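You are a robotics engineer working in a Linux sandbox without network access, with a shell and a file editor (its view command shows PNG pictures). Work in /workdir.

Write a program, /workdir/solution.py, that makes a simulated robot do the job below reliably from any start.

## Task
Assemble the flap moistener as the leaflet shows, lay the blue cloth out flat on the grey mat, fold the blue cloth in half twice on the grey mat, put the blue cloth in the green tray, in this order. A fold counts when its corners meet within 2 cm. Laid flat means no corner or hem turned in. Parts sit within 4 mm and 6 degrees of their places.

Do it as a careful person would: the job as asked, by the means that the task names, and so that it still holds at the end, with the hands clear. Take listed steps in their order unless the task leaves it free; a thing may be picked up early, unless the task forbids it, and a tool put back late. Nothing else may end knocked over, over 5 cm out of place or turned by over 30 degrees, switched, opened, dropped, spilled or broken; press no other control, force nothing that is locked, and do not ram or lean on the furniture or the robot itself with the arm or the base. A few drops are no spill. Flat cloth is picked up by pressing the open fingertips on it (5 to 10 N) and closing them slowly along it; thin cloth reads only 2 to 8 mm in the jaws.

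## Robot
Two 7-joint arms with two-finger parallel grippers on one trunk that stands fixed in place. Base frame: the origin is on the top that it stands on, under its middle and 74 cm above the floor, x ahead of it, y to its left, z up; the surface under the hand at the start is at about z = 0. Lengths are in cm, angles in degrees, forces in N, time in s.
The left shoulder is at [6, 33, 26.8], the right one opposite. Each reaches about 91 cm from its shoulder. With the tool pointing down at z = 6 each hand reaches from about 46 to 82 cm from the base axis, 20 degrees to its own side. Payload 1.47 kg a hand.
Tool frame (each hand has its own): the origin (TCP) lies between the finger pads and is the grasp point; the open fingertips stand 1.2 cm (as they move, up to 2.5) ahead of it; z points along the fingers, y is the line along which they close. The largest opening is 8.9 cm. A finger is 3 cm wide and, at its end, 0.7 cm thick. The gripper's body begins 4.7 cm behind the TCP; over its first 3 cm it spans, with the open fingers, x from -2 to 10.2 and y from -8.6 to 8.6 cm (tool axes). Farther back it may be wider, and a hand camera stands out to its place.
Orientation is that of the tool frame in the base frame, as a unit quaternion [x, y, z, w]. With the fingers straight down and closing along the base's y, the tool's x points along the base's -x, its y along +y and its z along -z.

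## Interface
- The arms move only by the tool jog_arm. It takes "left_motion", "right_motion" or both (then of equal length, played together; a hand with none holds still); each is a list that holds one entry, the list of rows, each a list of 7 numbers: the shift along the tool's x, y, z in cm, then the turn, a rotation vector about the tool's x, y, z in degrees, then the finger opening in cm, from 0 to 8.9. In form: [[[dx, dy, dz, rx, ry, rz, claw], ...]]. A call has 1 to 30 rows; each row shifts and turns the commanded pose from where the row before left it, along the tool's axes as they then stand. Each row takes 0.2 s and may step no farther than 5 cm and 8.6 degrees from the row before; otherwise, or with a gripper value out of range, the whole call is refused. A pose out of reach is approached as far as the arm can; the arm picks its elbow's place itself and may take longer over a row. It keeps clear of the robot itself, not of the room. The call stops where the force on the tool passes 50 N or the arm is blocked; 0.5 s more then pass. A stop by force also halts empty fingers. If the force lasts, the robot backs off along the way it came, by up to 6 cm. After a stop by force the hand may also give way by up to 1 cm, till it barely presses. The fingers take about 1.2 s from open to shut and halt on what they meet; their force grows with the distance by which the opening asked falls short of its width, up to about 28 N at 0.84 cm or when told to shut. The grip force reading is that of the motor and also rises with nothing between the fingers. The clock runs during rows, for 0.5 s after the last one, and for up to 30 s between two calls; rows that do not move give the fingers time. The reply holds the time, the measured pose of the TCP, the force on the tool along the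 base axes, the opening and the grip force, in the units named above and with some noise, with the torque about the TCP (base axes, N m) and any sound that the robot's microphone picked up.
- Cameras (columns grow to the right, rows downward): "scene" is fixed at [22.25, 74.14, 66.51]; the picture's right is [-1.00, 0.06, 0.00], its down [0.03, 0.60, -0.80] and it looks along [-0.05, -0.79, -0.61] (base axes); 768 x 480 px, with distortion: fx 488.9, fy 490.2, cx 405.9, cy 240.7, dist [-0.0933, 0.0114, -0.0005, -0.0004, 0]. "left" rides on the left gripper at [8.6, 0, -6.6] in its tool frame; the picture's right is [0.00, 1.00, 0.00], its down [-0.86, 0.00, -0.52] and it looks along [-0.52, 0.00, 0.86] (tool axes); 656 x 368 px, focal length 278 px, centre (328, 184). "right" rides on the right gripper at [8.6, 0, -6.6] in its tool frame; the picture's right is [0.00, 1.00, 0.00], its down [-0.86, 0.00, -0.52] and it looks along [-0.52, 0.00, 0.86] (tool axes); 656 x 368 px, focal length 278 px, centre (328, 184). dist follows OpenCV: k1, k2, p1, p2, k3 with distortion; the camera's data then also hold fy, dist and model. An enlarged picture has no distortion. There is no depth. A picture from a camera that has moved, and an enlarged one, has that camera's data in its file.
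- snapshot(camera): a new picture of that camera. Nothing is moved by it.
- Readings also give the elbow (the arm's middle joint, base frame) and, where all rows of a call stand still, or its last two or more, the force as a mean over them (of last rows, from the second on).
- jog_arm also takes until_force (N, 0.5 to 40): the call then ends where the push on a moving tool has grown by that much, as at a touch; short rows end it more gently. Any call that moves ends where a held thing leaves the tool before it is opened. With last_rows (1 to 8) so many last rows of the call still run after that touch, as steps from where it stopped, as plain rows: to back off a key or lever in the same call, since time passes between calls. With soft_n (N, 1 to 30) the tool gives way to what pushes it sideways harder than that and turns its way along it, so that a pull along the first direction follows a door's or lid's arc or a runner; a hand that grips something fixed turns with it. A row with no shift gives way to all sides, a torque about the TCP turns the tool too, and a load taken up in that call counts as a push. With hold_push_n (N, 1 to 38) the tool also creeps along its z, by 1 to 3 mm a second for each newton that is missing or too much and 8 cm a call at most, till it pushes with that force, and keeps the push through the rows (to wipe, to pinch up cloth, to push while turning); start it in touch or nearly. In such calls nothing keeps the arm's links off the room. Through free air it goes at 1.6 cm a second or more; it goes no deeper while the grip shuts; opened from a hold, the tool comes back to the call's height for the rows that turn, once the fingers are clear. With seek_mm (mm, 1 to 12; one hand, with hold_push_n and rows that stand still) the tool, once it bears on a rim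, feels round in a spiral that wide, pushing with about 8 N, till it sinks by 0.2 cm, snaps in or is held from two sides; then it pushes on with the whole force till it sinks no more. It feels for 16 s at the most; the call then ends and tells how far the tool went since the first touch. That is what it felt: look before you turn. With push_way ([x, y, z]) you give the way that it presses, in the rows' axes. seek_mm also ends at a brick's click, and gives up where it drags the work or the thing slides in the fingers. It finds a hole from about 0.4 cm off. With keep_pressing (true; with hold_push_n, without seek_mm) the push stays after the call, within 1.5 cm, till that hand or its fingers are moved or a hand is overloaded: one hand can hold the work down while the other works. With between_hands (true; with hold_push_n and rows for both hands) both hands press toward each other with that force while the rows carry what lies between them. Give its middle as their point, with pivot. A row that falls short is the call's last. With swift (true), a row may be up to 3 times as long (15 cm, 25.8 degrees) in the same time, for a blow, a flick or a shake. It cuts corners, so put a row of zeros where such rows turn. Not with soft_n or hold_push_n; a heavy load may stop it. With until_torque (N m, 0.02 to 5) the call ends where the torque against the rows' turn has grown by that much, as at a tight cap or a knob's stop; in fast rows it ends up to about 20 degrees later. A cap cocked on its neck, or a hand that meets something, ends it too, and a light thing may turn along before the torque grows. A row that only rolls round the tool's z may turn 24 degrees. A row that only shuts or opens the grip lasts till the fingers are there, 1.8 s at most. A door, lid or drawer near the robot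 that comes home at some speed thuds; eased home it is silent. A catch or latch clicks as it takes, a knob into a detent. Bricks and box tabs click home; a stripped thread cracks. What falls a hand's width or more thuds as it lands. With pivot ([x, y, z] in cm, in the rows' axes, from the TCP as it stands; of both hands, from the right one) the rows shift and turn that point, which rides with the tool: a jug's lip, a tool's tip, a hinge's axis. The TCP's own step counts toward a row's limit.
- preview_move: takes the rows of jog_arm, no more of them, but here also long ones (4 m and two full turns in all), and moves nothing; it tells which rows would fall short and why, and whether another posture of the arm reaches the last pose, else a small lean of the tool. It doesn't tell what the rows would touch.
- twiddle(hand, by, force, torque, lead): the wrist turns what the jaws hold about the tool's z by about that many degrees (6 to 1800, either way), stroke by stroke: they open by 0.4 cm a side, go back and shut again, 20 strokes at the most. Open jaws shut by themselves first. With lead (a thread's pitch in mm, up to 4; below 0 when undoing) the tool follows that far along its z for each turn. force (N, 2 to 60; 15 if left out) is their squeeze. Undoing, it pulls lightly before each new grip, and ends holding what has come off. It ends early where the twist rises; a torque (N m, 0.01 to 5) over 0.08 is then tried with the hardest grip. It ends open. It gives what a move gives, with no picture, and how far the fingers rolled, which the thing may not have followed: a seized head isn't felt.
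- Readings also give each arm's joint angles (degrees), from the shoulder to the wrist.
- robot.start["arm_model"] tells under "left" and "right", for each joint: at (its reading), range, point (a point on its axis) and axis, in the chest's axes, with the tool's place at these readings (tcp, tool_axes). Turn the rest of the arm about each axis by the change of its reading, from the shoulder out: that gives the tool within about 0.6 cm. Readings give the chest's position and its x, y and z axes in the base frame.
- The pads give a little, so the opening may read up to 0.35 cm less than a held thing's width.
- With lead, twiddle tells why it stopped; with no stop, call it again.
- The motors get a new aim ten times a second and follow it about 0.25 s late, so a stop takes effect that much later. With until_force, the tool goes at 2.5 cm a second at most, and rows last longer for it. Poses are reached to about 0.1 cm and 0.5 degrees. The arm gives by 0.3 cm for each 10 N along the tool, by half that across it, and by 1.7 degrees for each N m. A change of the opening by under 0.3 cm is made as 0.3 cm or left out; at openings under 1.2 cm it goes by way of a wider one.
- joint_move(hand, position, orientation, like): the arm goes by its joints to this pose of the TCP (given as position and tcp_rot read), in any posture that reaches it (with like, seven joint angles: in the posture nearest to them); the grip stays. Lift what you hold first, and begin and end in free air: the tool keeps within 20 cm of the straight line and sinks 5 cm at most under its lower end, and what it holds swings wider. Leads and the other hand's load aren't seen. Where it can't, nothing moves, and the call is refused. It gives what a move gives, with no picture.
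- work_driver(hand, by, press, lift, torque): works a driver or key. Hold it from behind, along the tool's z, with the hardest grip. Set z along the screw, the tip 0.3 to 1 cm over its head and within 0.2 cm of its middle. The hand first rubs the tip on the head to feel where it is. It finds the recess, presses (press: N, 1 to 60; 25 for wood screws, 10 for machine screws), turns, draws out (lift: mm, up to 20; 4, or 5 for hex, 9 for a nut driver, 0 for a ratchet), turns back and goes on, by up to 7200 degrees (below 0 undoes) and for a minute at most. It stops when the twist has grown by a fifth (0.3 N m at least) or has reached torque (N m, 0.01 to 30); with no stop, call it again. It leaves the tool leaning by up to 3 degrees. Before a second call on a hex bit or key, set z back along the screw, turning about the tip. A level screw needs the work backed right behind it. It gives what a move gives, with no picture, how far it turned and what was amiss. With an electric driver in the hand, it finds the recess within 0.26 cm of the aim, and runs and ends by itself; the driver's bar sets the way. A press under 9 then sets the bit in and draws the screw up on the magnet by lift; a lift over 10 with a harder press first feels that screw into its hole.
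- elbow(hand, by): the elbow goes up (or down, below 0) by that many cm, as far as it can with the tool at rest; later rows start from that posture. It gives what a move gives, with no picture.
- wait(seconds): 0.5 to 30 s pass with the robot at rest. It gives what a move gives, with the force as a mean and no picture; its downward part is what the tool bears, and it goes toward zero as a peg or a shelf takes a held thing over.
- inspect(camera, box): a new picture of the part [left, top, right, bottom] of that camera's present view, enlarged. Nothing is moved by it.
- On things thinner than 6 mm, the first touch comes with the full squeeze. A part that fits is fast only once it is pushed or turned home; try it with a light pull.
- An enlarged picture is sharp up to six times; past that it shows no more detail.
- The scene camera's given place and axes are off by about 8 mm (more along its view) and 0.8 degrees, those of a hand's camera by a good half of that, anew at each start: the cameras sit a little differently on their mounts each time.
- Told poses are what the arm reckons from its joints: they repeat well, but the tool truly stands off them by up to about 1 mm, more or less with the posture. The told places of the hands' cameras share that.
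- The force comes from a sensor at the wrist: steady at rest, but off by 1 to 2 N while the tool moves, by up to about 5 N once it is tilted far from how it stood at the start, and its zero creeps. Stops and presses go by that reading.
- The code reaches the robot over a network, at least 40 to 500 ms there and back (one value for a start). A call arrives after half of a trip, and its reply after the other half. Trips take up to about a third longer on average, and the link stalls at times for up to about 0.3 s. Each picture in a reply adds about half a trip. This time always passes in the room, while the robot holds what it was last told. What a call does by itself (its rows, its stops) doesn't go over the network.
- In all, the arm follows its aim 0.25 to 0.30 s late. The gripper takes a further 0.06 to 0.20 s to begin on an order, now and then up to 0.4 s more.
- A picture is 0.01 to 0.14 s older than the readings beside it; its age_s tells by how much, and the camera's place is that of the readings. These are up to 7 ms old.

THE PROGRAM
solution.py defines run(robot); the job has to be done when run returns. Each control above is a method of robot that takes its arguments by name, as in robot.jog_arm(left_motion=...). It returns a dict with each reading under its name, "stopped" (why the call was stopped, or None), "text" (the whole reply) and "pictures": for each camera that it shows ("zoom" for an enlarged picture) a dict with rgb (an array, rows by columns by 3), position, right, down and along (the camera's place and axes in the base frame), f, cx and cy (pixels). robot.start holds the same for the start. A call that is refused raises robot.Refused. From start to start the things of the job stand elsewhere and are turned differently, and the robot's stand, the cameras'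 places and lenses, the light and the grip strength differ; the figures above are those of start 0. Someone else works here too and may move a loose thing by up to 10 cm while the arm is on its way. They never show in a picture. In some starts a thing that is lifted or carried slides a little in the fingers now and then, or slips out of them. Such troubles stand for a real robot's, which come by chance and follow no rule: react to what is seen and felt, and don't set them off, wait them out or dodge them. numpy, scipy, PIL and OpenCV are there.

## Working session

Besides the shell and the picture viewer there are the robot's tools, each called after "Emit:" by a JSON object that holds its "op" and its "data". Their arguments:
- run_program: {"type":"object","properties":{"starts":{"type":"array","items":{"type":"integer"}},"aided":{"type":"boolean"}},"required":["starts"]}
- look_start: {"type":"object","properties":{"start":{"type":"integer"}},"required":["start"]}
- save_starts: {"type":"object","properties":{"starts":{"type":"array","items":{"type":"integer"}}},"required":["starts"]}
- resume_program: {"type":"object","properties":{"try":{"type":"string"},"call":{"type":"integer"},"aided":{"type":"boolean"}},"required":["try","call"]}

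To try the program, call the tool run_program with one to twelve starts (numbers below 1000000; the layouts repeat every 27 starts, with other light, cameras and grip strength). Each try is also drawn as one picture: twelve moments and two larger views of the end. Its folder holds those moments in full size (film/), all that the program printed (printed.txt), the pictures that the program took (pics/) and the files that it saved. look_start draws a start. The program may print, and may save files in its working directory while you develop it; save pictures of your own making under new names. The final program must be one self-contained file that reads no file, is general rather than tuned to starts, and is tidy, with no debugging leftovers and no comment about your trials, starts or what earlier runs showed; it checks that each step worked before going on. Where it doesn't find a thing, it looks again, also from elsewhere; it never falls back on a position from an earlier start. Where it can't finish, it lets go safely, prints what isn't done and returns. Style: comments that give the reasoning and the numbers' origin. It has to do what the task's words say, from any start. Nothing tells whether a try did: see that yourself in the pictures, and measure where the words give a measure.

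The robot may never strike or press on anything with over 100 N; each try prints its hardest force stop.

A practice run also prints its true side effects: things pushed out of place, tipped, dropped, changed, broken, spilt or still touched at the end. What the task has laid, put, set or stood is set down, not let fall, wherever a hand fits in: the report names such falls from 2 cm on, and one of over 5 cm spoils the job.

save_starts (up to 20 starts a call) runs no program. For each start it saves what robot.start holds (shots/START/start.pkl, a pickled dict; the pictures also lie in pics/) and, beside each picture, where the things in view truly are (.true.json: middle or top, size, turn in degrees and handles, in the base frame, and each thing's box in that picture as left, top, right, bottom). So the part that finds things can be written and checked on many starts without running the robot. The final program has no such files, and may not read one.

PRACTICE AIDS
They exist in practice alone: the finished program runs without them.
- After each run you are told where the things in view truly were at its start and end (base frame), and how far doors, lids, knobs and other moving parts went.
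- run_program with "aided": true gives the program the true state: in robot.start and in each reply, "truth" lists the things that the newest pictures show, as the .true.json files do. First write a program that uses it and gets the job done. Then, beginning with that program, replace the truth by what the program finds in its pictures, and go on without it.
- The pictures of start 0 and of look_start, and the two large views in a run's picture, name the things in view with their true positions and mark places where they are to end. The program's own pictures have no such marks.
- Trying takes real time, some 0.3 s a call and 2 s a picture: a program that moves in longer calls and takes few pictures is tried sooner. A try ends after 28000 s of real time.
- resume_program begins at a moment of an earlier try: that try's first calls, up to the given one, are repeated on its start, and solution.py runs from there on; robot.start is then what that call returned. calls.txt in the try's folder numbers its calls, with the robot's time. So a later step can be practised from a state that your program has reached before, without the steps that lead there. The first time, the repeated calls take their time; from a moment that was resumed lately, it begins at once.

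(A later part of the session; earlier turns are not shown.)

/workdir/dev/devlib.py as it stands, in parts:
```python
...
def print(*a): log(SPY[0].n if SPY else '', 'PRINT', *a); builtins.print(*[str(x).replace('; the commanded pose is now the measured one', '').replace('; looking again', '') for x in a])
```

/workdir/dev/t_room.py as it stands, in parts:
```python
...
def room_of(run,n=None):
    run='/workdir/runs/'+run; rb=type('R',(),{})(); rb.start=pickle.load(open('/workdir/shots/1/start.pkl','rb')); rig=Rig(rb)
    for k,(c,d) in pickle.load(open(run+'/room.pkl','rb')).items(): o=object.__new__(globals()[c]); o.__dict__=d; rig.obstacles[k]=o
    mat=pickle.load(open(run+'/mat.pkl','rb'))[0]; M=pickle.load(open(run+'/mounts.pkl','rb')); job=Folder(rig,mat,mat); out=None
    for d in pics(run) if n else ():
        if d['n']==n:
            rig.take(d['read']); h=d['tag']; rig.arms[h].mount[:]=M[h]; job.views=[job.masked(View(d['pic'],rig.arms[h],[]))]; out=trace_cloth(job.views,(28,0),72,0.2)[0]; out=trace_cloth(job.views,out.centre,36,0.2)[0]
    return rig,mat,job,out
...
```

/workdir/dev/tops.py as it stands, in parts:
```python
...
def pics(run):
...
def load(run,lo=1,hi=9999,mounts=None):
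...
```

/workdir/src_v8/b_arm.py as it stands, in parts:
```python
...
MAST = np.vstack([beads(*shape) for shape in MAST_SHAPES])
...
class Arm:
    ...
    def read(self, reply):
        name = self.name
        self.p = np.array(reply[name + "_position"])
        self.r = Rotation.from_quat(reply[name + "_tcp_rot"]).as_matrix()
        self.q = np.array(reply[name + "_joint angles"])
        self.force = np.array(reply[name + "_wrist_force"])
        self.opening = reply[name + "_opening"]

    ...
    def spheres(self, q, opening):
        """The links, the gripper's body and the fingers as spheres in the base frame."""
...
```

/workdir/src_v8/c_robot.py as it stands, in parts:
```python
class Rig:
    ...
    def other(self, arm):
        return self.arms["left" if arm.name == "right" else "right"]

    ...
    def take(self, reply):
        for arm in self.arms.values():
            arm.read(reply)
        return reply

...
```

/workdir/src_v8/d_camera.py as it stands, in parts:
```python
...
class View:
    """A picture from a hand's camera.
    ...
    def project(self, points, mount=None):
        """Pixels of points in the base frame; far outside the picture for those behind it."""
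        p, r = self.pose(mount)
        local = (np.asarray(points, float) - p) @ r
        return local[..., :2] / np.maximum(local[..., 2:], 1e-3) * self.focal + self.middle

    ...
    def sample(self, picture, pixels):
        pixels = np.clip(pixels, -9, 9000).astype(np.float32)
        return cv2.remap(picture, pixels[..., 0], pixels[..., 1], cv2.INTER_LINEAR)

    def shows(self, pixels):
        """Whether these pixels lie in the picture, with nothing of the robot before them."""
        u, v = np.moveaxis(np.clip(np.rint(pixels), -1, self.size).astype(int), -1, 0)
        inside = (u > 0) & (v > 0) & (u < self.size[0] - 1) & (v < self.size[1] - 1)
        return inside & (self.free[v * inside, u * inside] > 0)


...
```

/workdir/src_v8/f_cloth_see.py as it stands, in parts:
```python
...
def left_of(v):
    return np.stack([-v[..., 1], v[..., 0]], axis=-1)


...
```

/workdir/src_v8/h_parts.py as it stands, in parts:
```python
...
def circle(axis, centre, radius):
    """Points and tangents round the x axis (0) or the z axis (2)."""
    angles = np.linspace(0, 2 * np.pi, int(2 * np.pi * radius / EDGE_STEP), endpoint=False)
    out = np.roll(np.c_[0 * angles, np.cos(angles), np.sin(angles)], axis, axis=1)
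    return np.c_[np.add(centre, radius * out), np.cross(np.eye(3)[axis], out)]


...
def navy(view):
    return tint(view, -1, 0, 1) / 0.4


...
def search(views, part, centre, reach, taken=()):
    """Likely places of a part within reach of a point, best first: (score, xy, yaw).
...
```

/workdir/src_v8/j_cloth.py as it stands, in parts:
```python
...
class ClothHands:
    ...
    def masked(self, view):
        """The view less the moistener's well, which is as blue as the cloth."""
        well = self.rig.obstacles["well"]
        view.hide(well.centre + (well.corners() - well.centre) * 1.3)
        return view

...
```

```bash
cd /workdir/dev; cat > t_x.py <<'EOF'
from t_room import *
rig,mat,job,out=room_of('071_start19',400)
M=pickle.load(open('/workdir/runs/071_start19/mounts.pkl','rb'))
for d in pics('/workdir/runs/071_start19'):
    if d['n']==408:
        rig.take(d['read']); arm=rig.arms[d['tag']]; o=rig.other(arm); arm.mount[:]=M[d['tag']]
        view=job.masked(View(d['pic'],arm,np.vstack([MAST,arm.spheres(arm.q,arm.opening)[0][arm.link_of<=4],*o.spheres(o.q,o.opening)])))
        near=out.loop[::3]
        o_=-left_of(np.roll(near,-2,axis=0)-np.roll(near,2,axis=0)); o_*=1.6/np.linalg.norm(o_,axis=1,keepdims=True)
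        im=np.ascontiguousarray(view.rgb[...,::-1]).copy(); im[view.free==0]=(im[view.free==0]*0.5+(0,0,100)).astype(np.uint8)
        for pts,blue in (((near-o_)[np.linalg.norm(near-arm.p[:2],axis=1)<9],True),((near+o_)[np.linalg.norm(near-arm.p[:2],axis=1)<6],False)):
            px=view.project(np.c_[pts,np.full(len(pts),0.2)]); s=view.sample(navy(view),px[None])[0]
            print(blue,np.round(s,1),view.shows(px).astype(int))
            for p in px: cv2.circle(im,tuple(np.int32(p).tolist()),2,(0,255,0) if blue else (0,255,255),-1)
        cv2.imwrite('/workdir/view/a.png',im)
EOF
OMP_NUM_THREADS=1 python3 t_x.py; grep -n "def navy" -A8 ../src/*.py
```

```text
True [0.6 0.6 0.6 0.6 0.6 0.6 0.6 0.7 0.7 0.7 0.7 0.7 0.7 0.5 0.5 0.9 0.6 0.5
 0.6 1.  1.  0.7 0.5 0.6 0.6 0.7 0.7 0.7 0.8 1.  0.9 1.  1.1 1.1] [0 1 1 1 1 1 1 1 1 1 1 1 1 1 1 1 1 1 1 1 1 1 1 0 0 1 1 1 1 1 1 1 1 1]
False [-0.1 -0.  -0.  -0.  -0.   0.1  0.1  0.1  0.1  0.   0.   0.1  0.1  0.1
  0.   0.   0.   0.   0.   0.   0.   0.  -0.  -0. ] [1 1 0 0 0 0 0 0 0 0 0 0 1 1 1 1 1 1 1 1 1 1 1 1]
../src/h_parts.py:71:def navy(view):
../src/h_parts.py-72-    return tint(view, -1, 0, 1) / 0.4
../src/h_parts.py-73-
../src/h_parts.py-74-
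../src/h_parts.py-75-def orange(view):
../src/h_parts.py-76-    return np.minimum(tint(view, 1, -1, 0) / 0.3, tint(view, 0, 1, -1) / 0.45)
../src/h_parts.py-77-
../src/h_parts.py-78-
../src/h_parts.py-79-def neutral(view):
```

View /workdir/view/a.png

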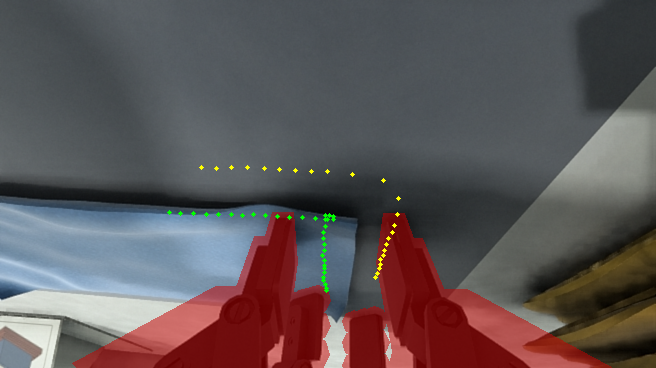

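```bash
cd /workdir/dev; cat cl.py; cat clothlog.py; python3 cl.py 071_start1 | cut -c1-260 | tail -22
```

```text
import sys,re
for r in sys.argv[1:]:
    print('\n==',r); on=False
    for l in open(f'/workdir/runs/{r}/log.txt'):
        on|='CLOTH BEGINS' in l
        if not on or ' release ' in l: continue
        l=re.sub(r' +',' ',l.rstrip())
        if 'look truth' in l: tr=l.split(']] ')[1].split()[0]; continue
        if 'still_there True' in l or 'left_behind' in l and ' 0.00' in l or ' stretch ' in l and 0: continue
        l=re.sub(r" pinch (.*)",lambda m:" p "+m[1],l); l=re.sub(r"cure \[(.*?)\] cut (\S+) try (\d+) (\w)\w+",r"c\3:\2\4",l); l=l.replace("the cloth ","");         l=re.sub(r'(stretch \S+) .*',r'\1',l); l=re.sub(r'stroke \[.*\] \S+ (\w)\w+',r's\1',l); l=re.sub(r'spread (\d+) (\w)\w+ (\w)\w+.*',r'spread\1\2\3',l); l=l.replace('; looking again','').replace('PRINT cloth: ','!').replace('array','')
        m=re.search(r' pinched (\w)\w+ \+(\S+) .* o (\S+) f',l)
        if m:
            if float(m[3])<0.15 or m[2]!='0.0': print(' | p',m[1],m[2],m[3],end='')
            continue
        l=re.sub(r' hems \[.*','',l); l=re.sub(r'(\.\d)\d+',r'\1',l) if 'look area' not in l else l[:l.index(' long')]+re.sub(r'(\.\d)\d+',r'\1',l[l.index(' long'):])+' T'+tr
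        if 'look area' in l and float(l.split()[3])<0.85 and abs(float(l.split()[3])-0.5)>0.04 and abs(float(l.split()[3])-0.26)>0.025: l=l[:l.index(' sides')]
        l=l.replace('look area ','A').replace('[ ','[').replace(' ]',']')[:130]; print(('\n'+l) if ' A' in l[:6] and l[0].isdigit() else ' | '+re.sub(r'^\d+ ','',l).strip(),end='')
def tc(tag):
    s = SPY[0]; t = s.T.get('blue cloth')
    if t: log(s.n, tag, 'truth', t['own_corners'], t['lies_open'], t['top_z'])
def _look(s, a, r):
    tc('look'); q = r.quad()
    pickle.dump(dict(n=SPY[0].n, loop=r.loop, corners=[(c.xy, c.angle) for c in r.corners], truth=SPY[0].T.get('blue cloth')), OUTS); OUTS.flush()
    return 'area %.2f long %.0f sides %s cut %s over %.1f hems %s' % (r.area / CLOTH_SIDE ** 2, dist(*[c.xy for c in r.ends()]), sides_of(q), np.array([-r.depth(c) for c in q]), s.overhang(q), [round(h[0], 2) for h in r.hems()[:3]])
OUTS = open('outs.pkl', 'wb')
_wrap(ClothHands, 'look', _look)
_wrap(Spreader, 'stretch', lambda s, a, r: '%.1f %s %s' % (r, s.arms[0].force, s.arms[1].force))
_wrap(Spreader, 'spread', lambda s, a, r: '%s %s %s' % (round(a[3].width), a[4], r))
_wrap(Spreader, 'trail', lambda s, a, r: '')
_rel = ClothHands.release
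def _release(s, *a):
    log(SPY[0].n, 'release', *['%s %s %d %.2f' % (x.name[0], x.tips(), side_of(x.r), x.opening) for x in a[0]]); _rel(s, *a)
ClothHands.release = _release
def cloth_job(robot):
    robot = Spy(robot); rig = Rig(robot)
    mat, views = survey(rig)
    pickle.dump({h: rig.arms[h].mount for h in HANDS}, open('mounts.pkl', 'wb'))
    tray = find_tray(rig, views)
    job = Assembly(rig, mat, views)
    b = patch(views, navy, 0.9, 3.3, 70)
    pickle.dump((mat, rig.obstacles.keys().__repr__()), open('mat.pkl', 'wb'))
    pickle.dump({n: (type(o).__name__, o.__dict__) for n, o in rig.obstacles.items()}, open('room.pkl', 'wb'))
    return rig, Folder(rig, mat, b.centre), tray
_wrap(ClothHands, 'pinch', lambda s, a, r: ' '.join('%s %.2f' % (x.name[0], x.opening) for x in a[0]))
_wrap(ClothHands, 'slide', lambda s, a, r: '%s -> %s by %.0f' % (a[0].centre.round(), a[1].round(), a[2]))
_wrap(ClothHands, 'cure', lambda s, a, r: '%s cut %.1f try %d %s' % (a[1].round(), -a[0].depth(a[1]), a[2], r))

== 071_start1
 | CLOTH BEGINS 231.0
146 A0.21 long 20 | p l 0.2 | trail
158 A0.62 long 38 | p l 0.3 r 0.1 | stretch 36.8 | spread38FT
174 A0.58 long 38 | p l 0.2 r 0.3 | stretch 25.6 | spread28FT
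191 A0.97 long 40 sides [28.1 28.1 28.4 27.4] cut [0.2 1.5 0.2 1.0] over 8.4 T0.94 | c0:1.5T | c0:1.1T
206 A0.55 long 34 | p l 0.2 r 0.1 | !does not come taut
227 A0.50 long 36 sides [8.4 29.4 22. 35.0] cut [0.0 1.2 2.3 6.6] over 3.9 T0.49 | p l 0.2 r 0.3 | stretch 34.7 | spread38FT
257 A0.58 long 39 | p l 0.2 | trail
268 A0.56 long 37 | p l 0.2 r 0.2 | stretch 30.9 | spread38FT
286 A0.31 long 23 | p l 0.2 | trail
298 A0.56 long 37 | p l 0.2 r 0.2 | stretch 32.0 | spread38FT
314 A0.55 long 36 | p l 0.3 r 0.2 | !does not come taut
344 A0.55 long 34 | p l 0.3 r 0.2 | stretch 28.6 | spread38FT
369 A0.58 long 34 | p l 0.1 | trail
380 A0.31 long 35 | p l 0.3 r 0.2 | stretch 34.2 | spread38FT
397 A0.53 long 36 sides [26.8 41.0 19.3 11.0] cut [-1.3 5.4 1.1 2.9] over 16.0 T0.53 | p l 0.2 r 0.2 | stretch 22.1 | spread28FT
414 A0.94 long 40 sides [28.3 26.0 27.7 28.6] cut [1.0 0.5 0.6 0.9] over 7.9 T0.92 | p l 0.2 r 0.2 | stretch 23.3 | spread28TT
436 A0.95 long 41 sides [27.8 27.7 28.1 27.4] cut [0.4 0.3 0.9 1.7] over 11.4 T0.94 | c0:1.0T | c0:1.7T
461 A1.27 long 49 sides [8.8 28.0 38.7 54.8] cut [3. -2.3 -0.4 8.4] over 26.9 T0.2 | spread28TF | !has been moved | !is not to be seen | !is not to be seen | !is not to be seen | !is not to be seen | !is not to be seen | !is not to be seen | !is not to be seen
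```

```bash
cd /workdir/dev; cat devlib.py | cut -c1-200 | head -90; sed -n '186,208p' ../runs/071_start1/spy.txt | cut -c1-330
```

```text
# ---- DEV ONLY ----
import builtins, pickle, time
_log = open('log.txt', 'w')
np.set_printoptions(precision=2, suppress=True, linewidth=200)
def log(*a): builtins.print(*a, file=_log, flush=True)
class Spy:
    def __init__(s, robot):
        s._r = robot; s.start = robot.start; s.Refused = robot.Refused; s.T = {}; s.n = 0; s.calls = open('spy.txt', 'w'); s.t0 = time.time(); s.note(robot.start); s.pics = []
        s.keep('start', robot.start); SPY.append(s)
    def note(s, r):
        for x in r.get('truth', []): s.T.setdefault(x['name'], {}).update(x)
        if 'left_position' in r: s.last = r
    def keep(s, tag, r):
        for c, p in r.get('pictures', {}).items():
            q = {k: v for k, v in p.items() if k != 'rgb'}; q['png'] = cv2.imencode('.png', p['rgb'][..., ::-1])[1]
            s.pics.append(dict(n=s.n, tag=tag, cam=c, pic=q, truth=r.get('truth'), read={k: v for k, v in s.last.items() if k.startswith(('left_', 'right_', 'time'))}))
            pickle.dump(s.pics[-1], open('pics.pkl', 'ab'))
    def __getattr__(s, name):
        f = getattr(s._r, name)
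        def call(**k):
            s.n += 1
            try: r = f(**k)
            except s._r.Refused as e:
                builtins.print(s.n, name, 'REFUSED', e, file=s.calls, flush=True); raise
            s.note(r); s.keep(k.get('camera', name), r)
            hs = [h for h in HANDS if h + '_motion' in k or k.get('hand') == h]
            o = {a: b for a, b in k.items() if not a.endswith('_motion') and a not in ('position', 'orientation', 'like', 'hand')}
            msg = [x[:170] for x in r['text'].split('\n') if 'left_position' in r and not x.startswith(('left_', 'right_', 'chest', 'time_s')) and 'joints allow' not in x]
            builtins.print(s.n, '%.0f' % (time.time() - s.t0), r.get('time_s', ''), name, o, *['%s%d p%s f%s o%s q%s' % (h[0].upper(), len(k[h + '_motion'][0]) if h + '_motion' in k else 0, r[h + '_po
            return r
        return call
def truth_obstacles(rig, T):
    for n, x in T.items():
        if 'centre' in x and 'size' in x and 'cloth' not in n:
            sz = x['size'] if n != 'white roller' else [3.8, 8.8, 4.2]
            rig.obstacles[n] = Box(x['centre'][:2], x['yaw'], sz[0], sz[1], x['foot_top_z'][1])
    if 'grey mat' in T and 'moistener leaflet' in T:
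        m = np.array(T['grey mat']['top'][:2]); n = way(T['grey mat']['yaw'] + 90)
        if n @ (np.array(T['moistener leaflet']['centre'][:2]) - m) < 0: n = -n
        rig.obstacles['wall'] = Wall(m + 48.5 * n, n)
def cam_pose(eye, side, lean=0.0):
    r = hand_down(side, CAMERA_LEAN - lean)
    return np.asarray(eye, float) - r @ CAMERA_AT, r
def guarded(f):
    def run(robot):
        try: f(robot)
        except Exception as e:
            import traceback; log(traceback.format_exc()[-1200:]); builtins.print('EXC', repr(e)[:100])
    return run

def _wrap(cls, name, show):
    f = getattr(cls, name)
    def g(self, *a, **k):
        t0 = time.process_time(); r = f(self, *a, **k); m = show(self, a, r)
        if m is not None: log(SPY[0].n, name, m, '(%.0fs)' % (time.process_time() - t0) if time.process_time() - t0 > 3 else '')
        return r
    setattr(cls, name, g)
SPY = []
FITS = open('fits.pkl', 'wb')
def _fit(s, a, r):
    p = s.part; pts = s.edges(np.zeros(6))[0] @ p.r.T + p.p; u = s.view.project(pts)
    pickle.dump(dict(n=SPY[0].n, name=p.name, share=s.share, u=u, shown=s.view.shows(u)), FITS); FITS.flush()
    return '%s %.2f %s yaw %.1f tilt %.1f moved %s' % (p.name, s.share, p.p, p.yaw, np.degrees(np.arccos(min(p.r[2, 2], 1))), (p.middle() - s.middle) @ s.axes)
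_wrap(Fit, 'adopt', _fit)
_wrap(Assembly, 'take', lambda s, a, r: '%s %s pitch %s open %s' % (a[0].name, r[0].name, r[1], r[0].opening))
_wrap(Assembly, 'insert', lambda s, a, r: '%s %s' % (a[1].name, r))
_wrap(Assembly, 'in_place', lambda s, a, r: '%s %s %s' % (a[0].name, r, (a[0].p - s.seat_of(a[0])) @ s.bearer(a[0]).r))
_wrap(Assembly, 'slide', lambda s, a, r: '%s %s %s' % (a[0].name, a[1:], r))
_wrap(Assembly, 'make_room', lambda s, a, r: '')
_wrap(Assembly, 'hunt', lambda s, a, r: a[0].name)
def print(*a): log(SPY[0].n if SPY else '', 'PRINT', *a); builtins.print(*[str(x).replace('; the commanded pose is now the measured one', '').replace('; looking again', '') for x in a])
186 712 382.0 jog_arm {} L26 p[28.4, 34.81, 3.19] f[0.9, 0.6, 2.3] o0.21 q[0, -22, -8, 178, -8, 24, 45] R26 p[28.42, 9.28, 2.87] f[0.2, 0.2, 0.2] o0.33 q[44, 22, 17, 126, -12, 33, -63]
187 715 383.5 jog_arm {} L1 p[28.4, 34.79, 3.06] f[0.0, 0.7, 0.0] o3.0 q[0, -22, -7, 178, -8, 24, 45] R1 p[28.41, 9.27, 2.86] f[0.3, -0.4, 0.1] o3.0 q[44, 22, 17, 126, -12, 33, -63]
188 716 385.4 jog_arm {} L6 p[40.17, 34.92, 16.83] f[-0.2, 0.5, -0.3] o3.0 q[-3, -20, 0, 147, 0, 52, 77] R6 p[40.15, 9.2, 16.6] f[0.3, -0.1, -0.2] o3.0 q[39, 17, 13, 105, -4, 57, -44]
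189 718 387.8 jog_arm {} L8 p[31.93, 48.15, 36.13] f[0.3, 0.6, 0.0] o3.0 q[-1, -36, -19, 125, -11, 90, 12]
190 720 390.6 jog_arm {} R6 p[40.21, 16.94, 36.23] f[0.5, -0.3, 0.0] o8.85 q[35, 10, 17, 90, 13, 61, -42]
191 720  snapshot {'camera': 'right'}
192 721 393.1 jog_arm {} R8 p[29.58, 11.16, 9.26] f[0.1, 0.0, -0.1] o1.23 q[44, 17, 17, 120, -7, 43, -68]
193 722 394.2 jog_arm {} R2 p[29.59, 11.17, 4.75] f[0.2, -0.1, 0.5] o1.23 q[45, 24, 16, 118, -9, 42, -67]
194 724 396.6 jog_arm {'until_force': 3} R11 p[29.64, 11.26, 2.7] f[0.1, -0.3, 1.1] o1.23 q[46, 26, 16, 118, -10, 39, -66] stopped in row 9 (right hand): the force on the tool changed by as much as was asked; the commanded pose now lies on the row's line, as far along as the tool got
195 731 400.9 jog_arm {'hold_push_n': 4} R18 p[26.85, 8.32, 1.23] f[0.2, 0.3, 1.7] o8.97 q[45, 23, 17, 127, -10, 33, -65]
196 733 401.8 jog_arm {} R1 p[26.86, 8.33, 1.16] f[0.3, 0.0, 1.2] o8.97 q[45, 23, 17, 127, -10, 33, -65]
197 735 403.0 jog_arm {} R2 p[26.93, 8.43, 8.09] f[0.3, -0.3, 0.0] o8.88 q[43, 12, 20, 128, -6, 40, -67]
198 740 405.7 jog_arm {} L10 p[48.74, 31.54, 9.48] f[-0.1, 0.4, 0.0] o1.2 q[19, 4, -17, 135, 2, 40, -43]
199 741 406.7 jog_arm {} L2 p[48.79, 31.52, 4.95] f[-0.1, 0.5, 0.1] o1.2 q[19, 10, -16, 139, 1, 29, -41]
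200 745 409.2 jog_arm {'until_force': 3} L11 p[48.84, 31.56, 2.84] f[-0.1, 0.3, 1.3] o1.2 q[19, 13, -15, 139, 3, 25, -42] stopped in row 10 (left hand): the force on the tool changed by as much as was asked; the commanded pose now lies on the row's line, as far along as the tool got
201 752 413.5 jog_arm {'hold_push_n': 4} L18 p[51.54, 34.31, 1.69] f[-0.3, -0.3, 4.3] o8.88 q[14, 19, -14, 133, 6, 26, -48]
202 753 414.4 jog_arm {} L1 p[51.54, 34.31, 1.69] f[-0.6, -0.4, 4.5] o8.88 q[14, 19, -14, 133, 6, 26, -48]
203 755 415.4 jog_arm {} L2 p[51.34, 34.31, 7.95] f[-0.4, 0.2, -0.3] o8.88 q[14, 10, -16, 131, 4, 38, -47]
204 760 418.5 jog_arm {} L11 p[31.63, 47.91, 35.76] f[-0.1, 0.4, -0.1] o8.88 q[-7, -37, -15, 127, -9, 88, 10]
205 764 420.7 jog_arm {} R8 p[39.58, 16.45, 36.18] f[0.5, -0.1, -0.2] o8.88 q[35, 9, 16, 91, 14, 61, -43]
206 765  snapshot {'camera': 'right'}
207 777 431.8 jog_arm {} R12 p[44.8, -22.5, 35.93] f[0.0, -0.3, -0.3] o8.88 q[15, -14, 0, 110, 0, 84, 0]
208 779 434.4 jog_arm {} L10 p[46.14, 31.39, 11.21] f[-0.2, 0.4, -0.1] o3.0 q[13, -2, -11, 140, -1, 41, -29]
```

```bash
cd /workdir/dev; RAW=1 python3 crop.py 2 0.8 071_start1:191,206,436,451,461,452,453; sed -n '436,462p' ../runs/071_start1/spy.txt | cut -c1-170
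```

```text
436 1772  snapshot {'camera': 'right'}
437 1774 999.1 jog_arm {} R10 p[40.7, -12.94, 35.97] f[0.4, -0.1, -0.4] o8.88 q[42, -15, -10, 110, -2, 83, 2]
438 1776 1003.0 jog_arm {} L12 p[52.12, 33.09, 9.57] f[0.4, 1.2, -0.2] o1.17 q[-3, 9, 3, 129, -1, 41, -49]
439 1777 1004.0 jog_arm {} L2 p[52.16, 33.17, 5.12] f[0.1, 1.5, 0.2] o1.17 q[-2, 14, 2, 132, -4, 31, -45]
440 1780 1006.6 jog_arm {'until_force': 3} L11 p[52.14, 33.16, 2.74] f[0.4, 1.5, 0.6] o1.17 q[-1, 17, 2, 132, -5, 27, -45] stopped in row 10 (left hand): the force on the
441 1786 1010.9 jog_arm {'hold_push_n': 4} L18 p[55.25, 35.63, 1.61] f[-0.7, 0.7, 4.4] o8.88 q[-4, 23, 1, 125, -5, 28, -49]
442 1788 1011.7 jog_arm {} L1 p[55.25, 35.63, 1.6] f[-0.8, 0.8, 4.2] o8.88 q[-4, 23, 1, 125, -5, 28, -49]
443 1789 1013.6 jog_arm {} L2 p[55.13, 35.51, 7.97] f[0.3, 1.2, -0.3] o8.85 q[-6, 16, 3, 123, -1, 40, -51]
444 1792 1017.2 jog_arm {} L10 p[44.45, 43.12, 35.77] f[0.4, 1.2, -0.6] o8.85 q[-11, -15, -3, 111, 0, 83, 1]
445 1795 1021.4 jog_arm {} R16 p[32.01, 34.1, 10.05] f[-0.2, -0.3, 0.3] o1.2 q[70, 57, 3, 52, -18, 66, 38]
446 1796 1022.6 jog_arm {} R2 p[32.93, 34.28, 5.36] f[0.4, -0.4, -0.4] o1.2 q[62, 55, 9, 65, -12, 49, 33]
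447 1799 1025.5 jog_arm {'until_force': 3} R12 p[32.9, 34.34, 2.9] f[0.3, -0.2, 0.5] o1.2 q[63, 58, 9, 65, -12, 47, 33] stopped in row 11 (right hand): the force on the t
448 1808 1029.7 jog_arm {'hold_push_n': 4} R18 p[30.58, 37.59, 1.2] f[0.6, -1.5, 4.4] o9.0 q[67, 67, 8, 49, -12, 53, 35]
449 1810 1030.6 jog_arm {} R1 p[30.58, 37.59, 1.2] f[0.6, -1.5, 4.2] o9.0 q[67, 67, 8, 49, -12, 53, 35]
450 1812 1031.6 jog_arm {} R2 p[29.89, 36.36, 8.15] f[0.4, -0.2, -1.0] o8.88 q[68, 54, 7, 63, -15, 50, 38]
451 1816 1033.6 jog_arm {} L6 p[26.97, 53.97, 35.62] f[0.2, 1.3, -0.1] o8.85 q[-25, -36, -13, 127, -7, 88, 9]
452 1821 1036.1 jog_arm {} R8 p[36.0, 23.5, 36.08] f[0.3, -0.2, -0.2] o8.88 q[73, 27, -5, 64, -19, 80, 71]
453 1822  snapshot {'camera': 'right'}
454 1833 1039.5 jog_arm {} R11 p[40.65, -13.2, 35.36] f[0.2, -0.3, 0.0] o8.88 q[50, -16, -17, 112, -4, 83, 4]
455 1840 1042.2 jog_arm {} L6 p[27.49, 32.78, 35.07] f[-0.3, 1.3, -0.2] o8.85 q[-22, -53, 12, 136, 9, 96, 46]
456 1841  snapshot {'camera': 'left'}
457 1848 1045.8 jog_arm {} R12 p[50.37, -46.88, 45.68] f[0.7, -0.3, -0.6] o8.88 q[24, -14, -26, 98, -26, 82, 58]
458 1851 1047.3 joint_move {} R0 p[50.27, -46.63, 46.47] f[0.3, -0.2, -0.6] o8.88 q[-5, -12, -2, 97, -19, 80, 53]
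459 1851  snapshot {'camera': 'right'}
460 1856 1049.6 jog_arm {} R6 p[36.54, -31.88, 46.42] f[0.2, -0.3, -0.2] o8.88 q[-1, -36, 12, 114, -14, 92, 68]
461 1857  snapshot {'camera': 'right'}
462 1878 1059.4 jog_arm {} R21 p[-14.03, -67.59, 35.91] f[0.5, -0.3, -0.5] o8.88 q[-39, -38, -56, 108, -30, 93, 28]
```

View /workdir/view/a.png

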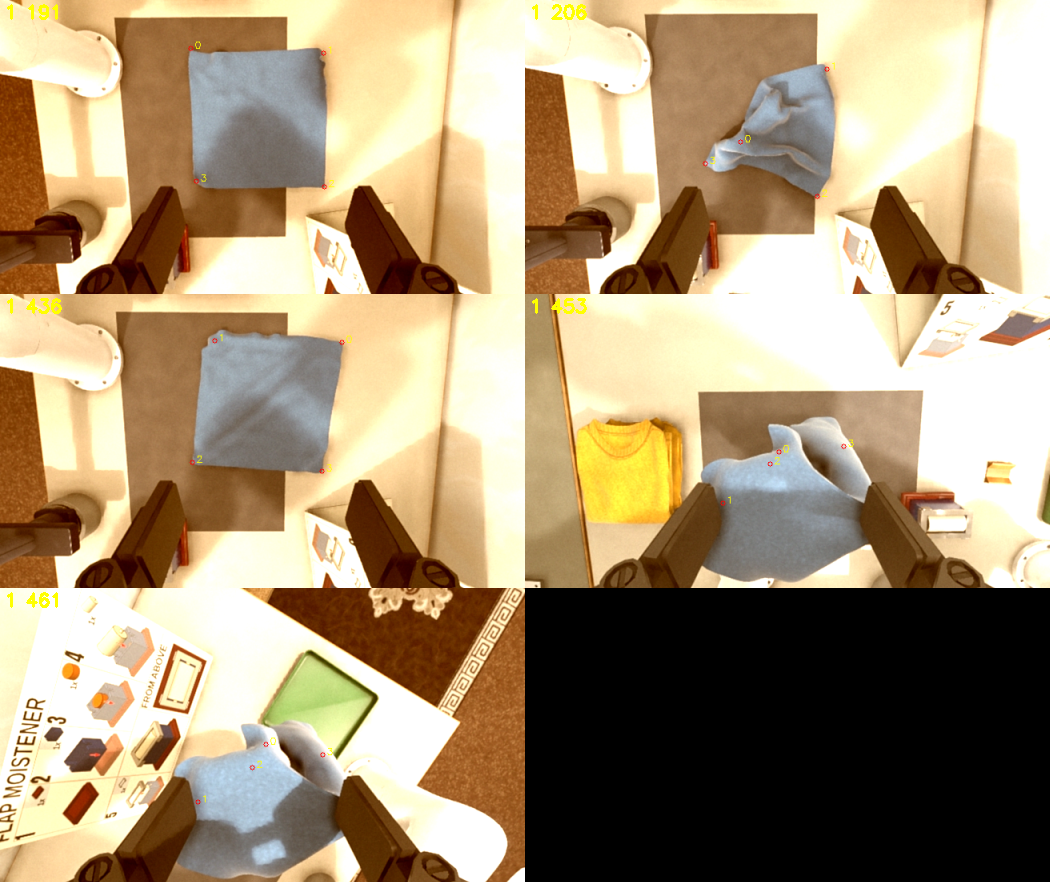

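```bash
cd /workdir/dev; cat > t_y.py <<'EOF'
import re,glob,sys
for f in sorted(glob.glob('/workdir/runs/07[0-9]_start*/spy.txt')+glob.glob('/workdir/runs/06[6-9]_start*/spy.txt')):
    L=open(f).read().split('\n'); out=[]
    for i,l in enumerate(L):
        if "'hold_push_n': 4}" in l:
            m=re.search(r'([LR])(\d+) p\[(.*?)\] f\[(.*?)\] o(\S+)',l); p=eval('['+m[3]+']'); m0=re.search(r'([LR])(\d+) p\[(.*?)\] f\[(.*?)\] o(\S+)',L[i-1])
            if m0 and float(m0[5])<1.5: out.append('%s:%s z%.2f o%s'%(l.split()[0],m[1],p[2],m[5]) if float(m[5])>8.92 else '%.1f'%p[2])
    if out: print(f.split('/')[3],' '.join(out))
EOF
python3 t_y.py | cut -c1-600
```

```text
071_start0 1.6 1.6 1.8 2.2
071_start1 195:R z1.23 o8.97 1.7 1.6 448:R z1.20 o9.0
071_start13 1.5 1.6 1.6 308:R z1.70 o8.93 1.6 2.2 2.1 1.5 1.6 646:L z1.55 o8.93
071_start15 1.6 1.6 1.8 515:R z2.34 o8.96
071_start19 177:L z1.57 o8.93 1.6 1.6 1.6 1.6 1.6 1.6
071_start20 1.6 1.6 1.6 1.7 1.6 1.6 1.8 1.6 1.6 1.8 1.5 1.5 1.6 1.8 1.6 1.6 1.7 1.7
071_start21 221:L z1.02 o8.99 1.6 233:L z1.55 o8.93 277:L z1.15 o8.93 313:L z1.16 o8.93 1.4 1.6 1.4 1.4
071_start3 1.4 1.6 1.6 1.6 1.6 2.2 1.7
071_start4 1.6 1.4 1.6 1.6 418:R z1.34 o8.96 1.4 1.4 1.6 518:R z1.38 o8.96 1.6 1.4 1.4 1.5 1.5
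071_start8 1.6 1.6 2.6
```

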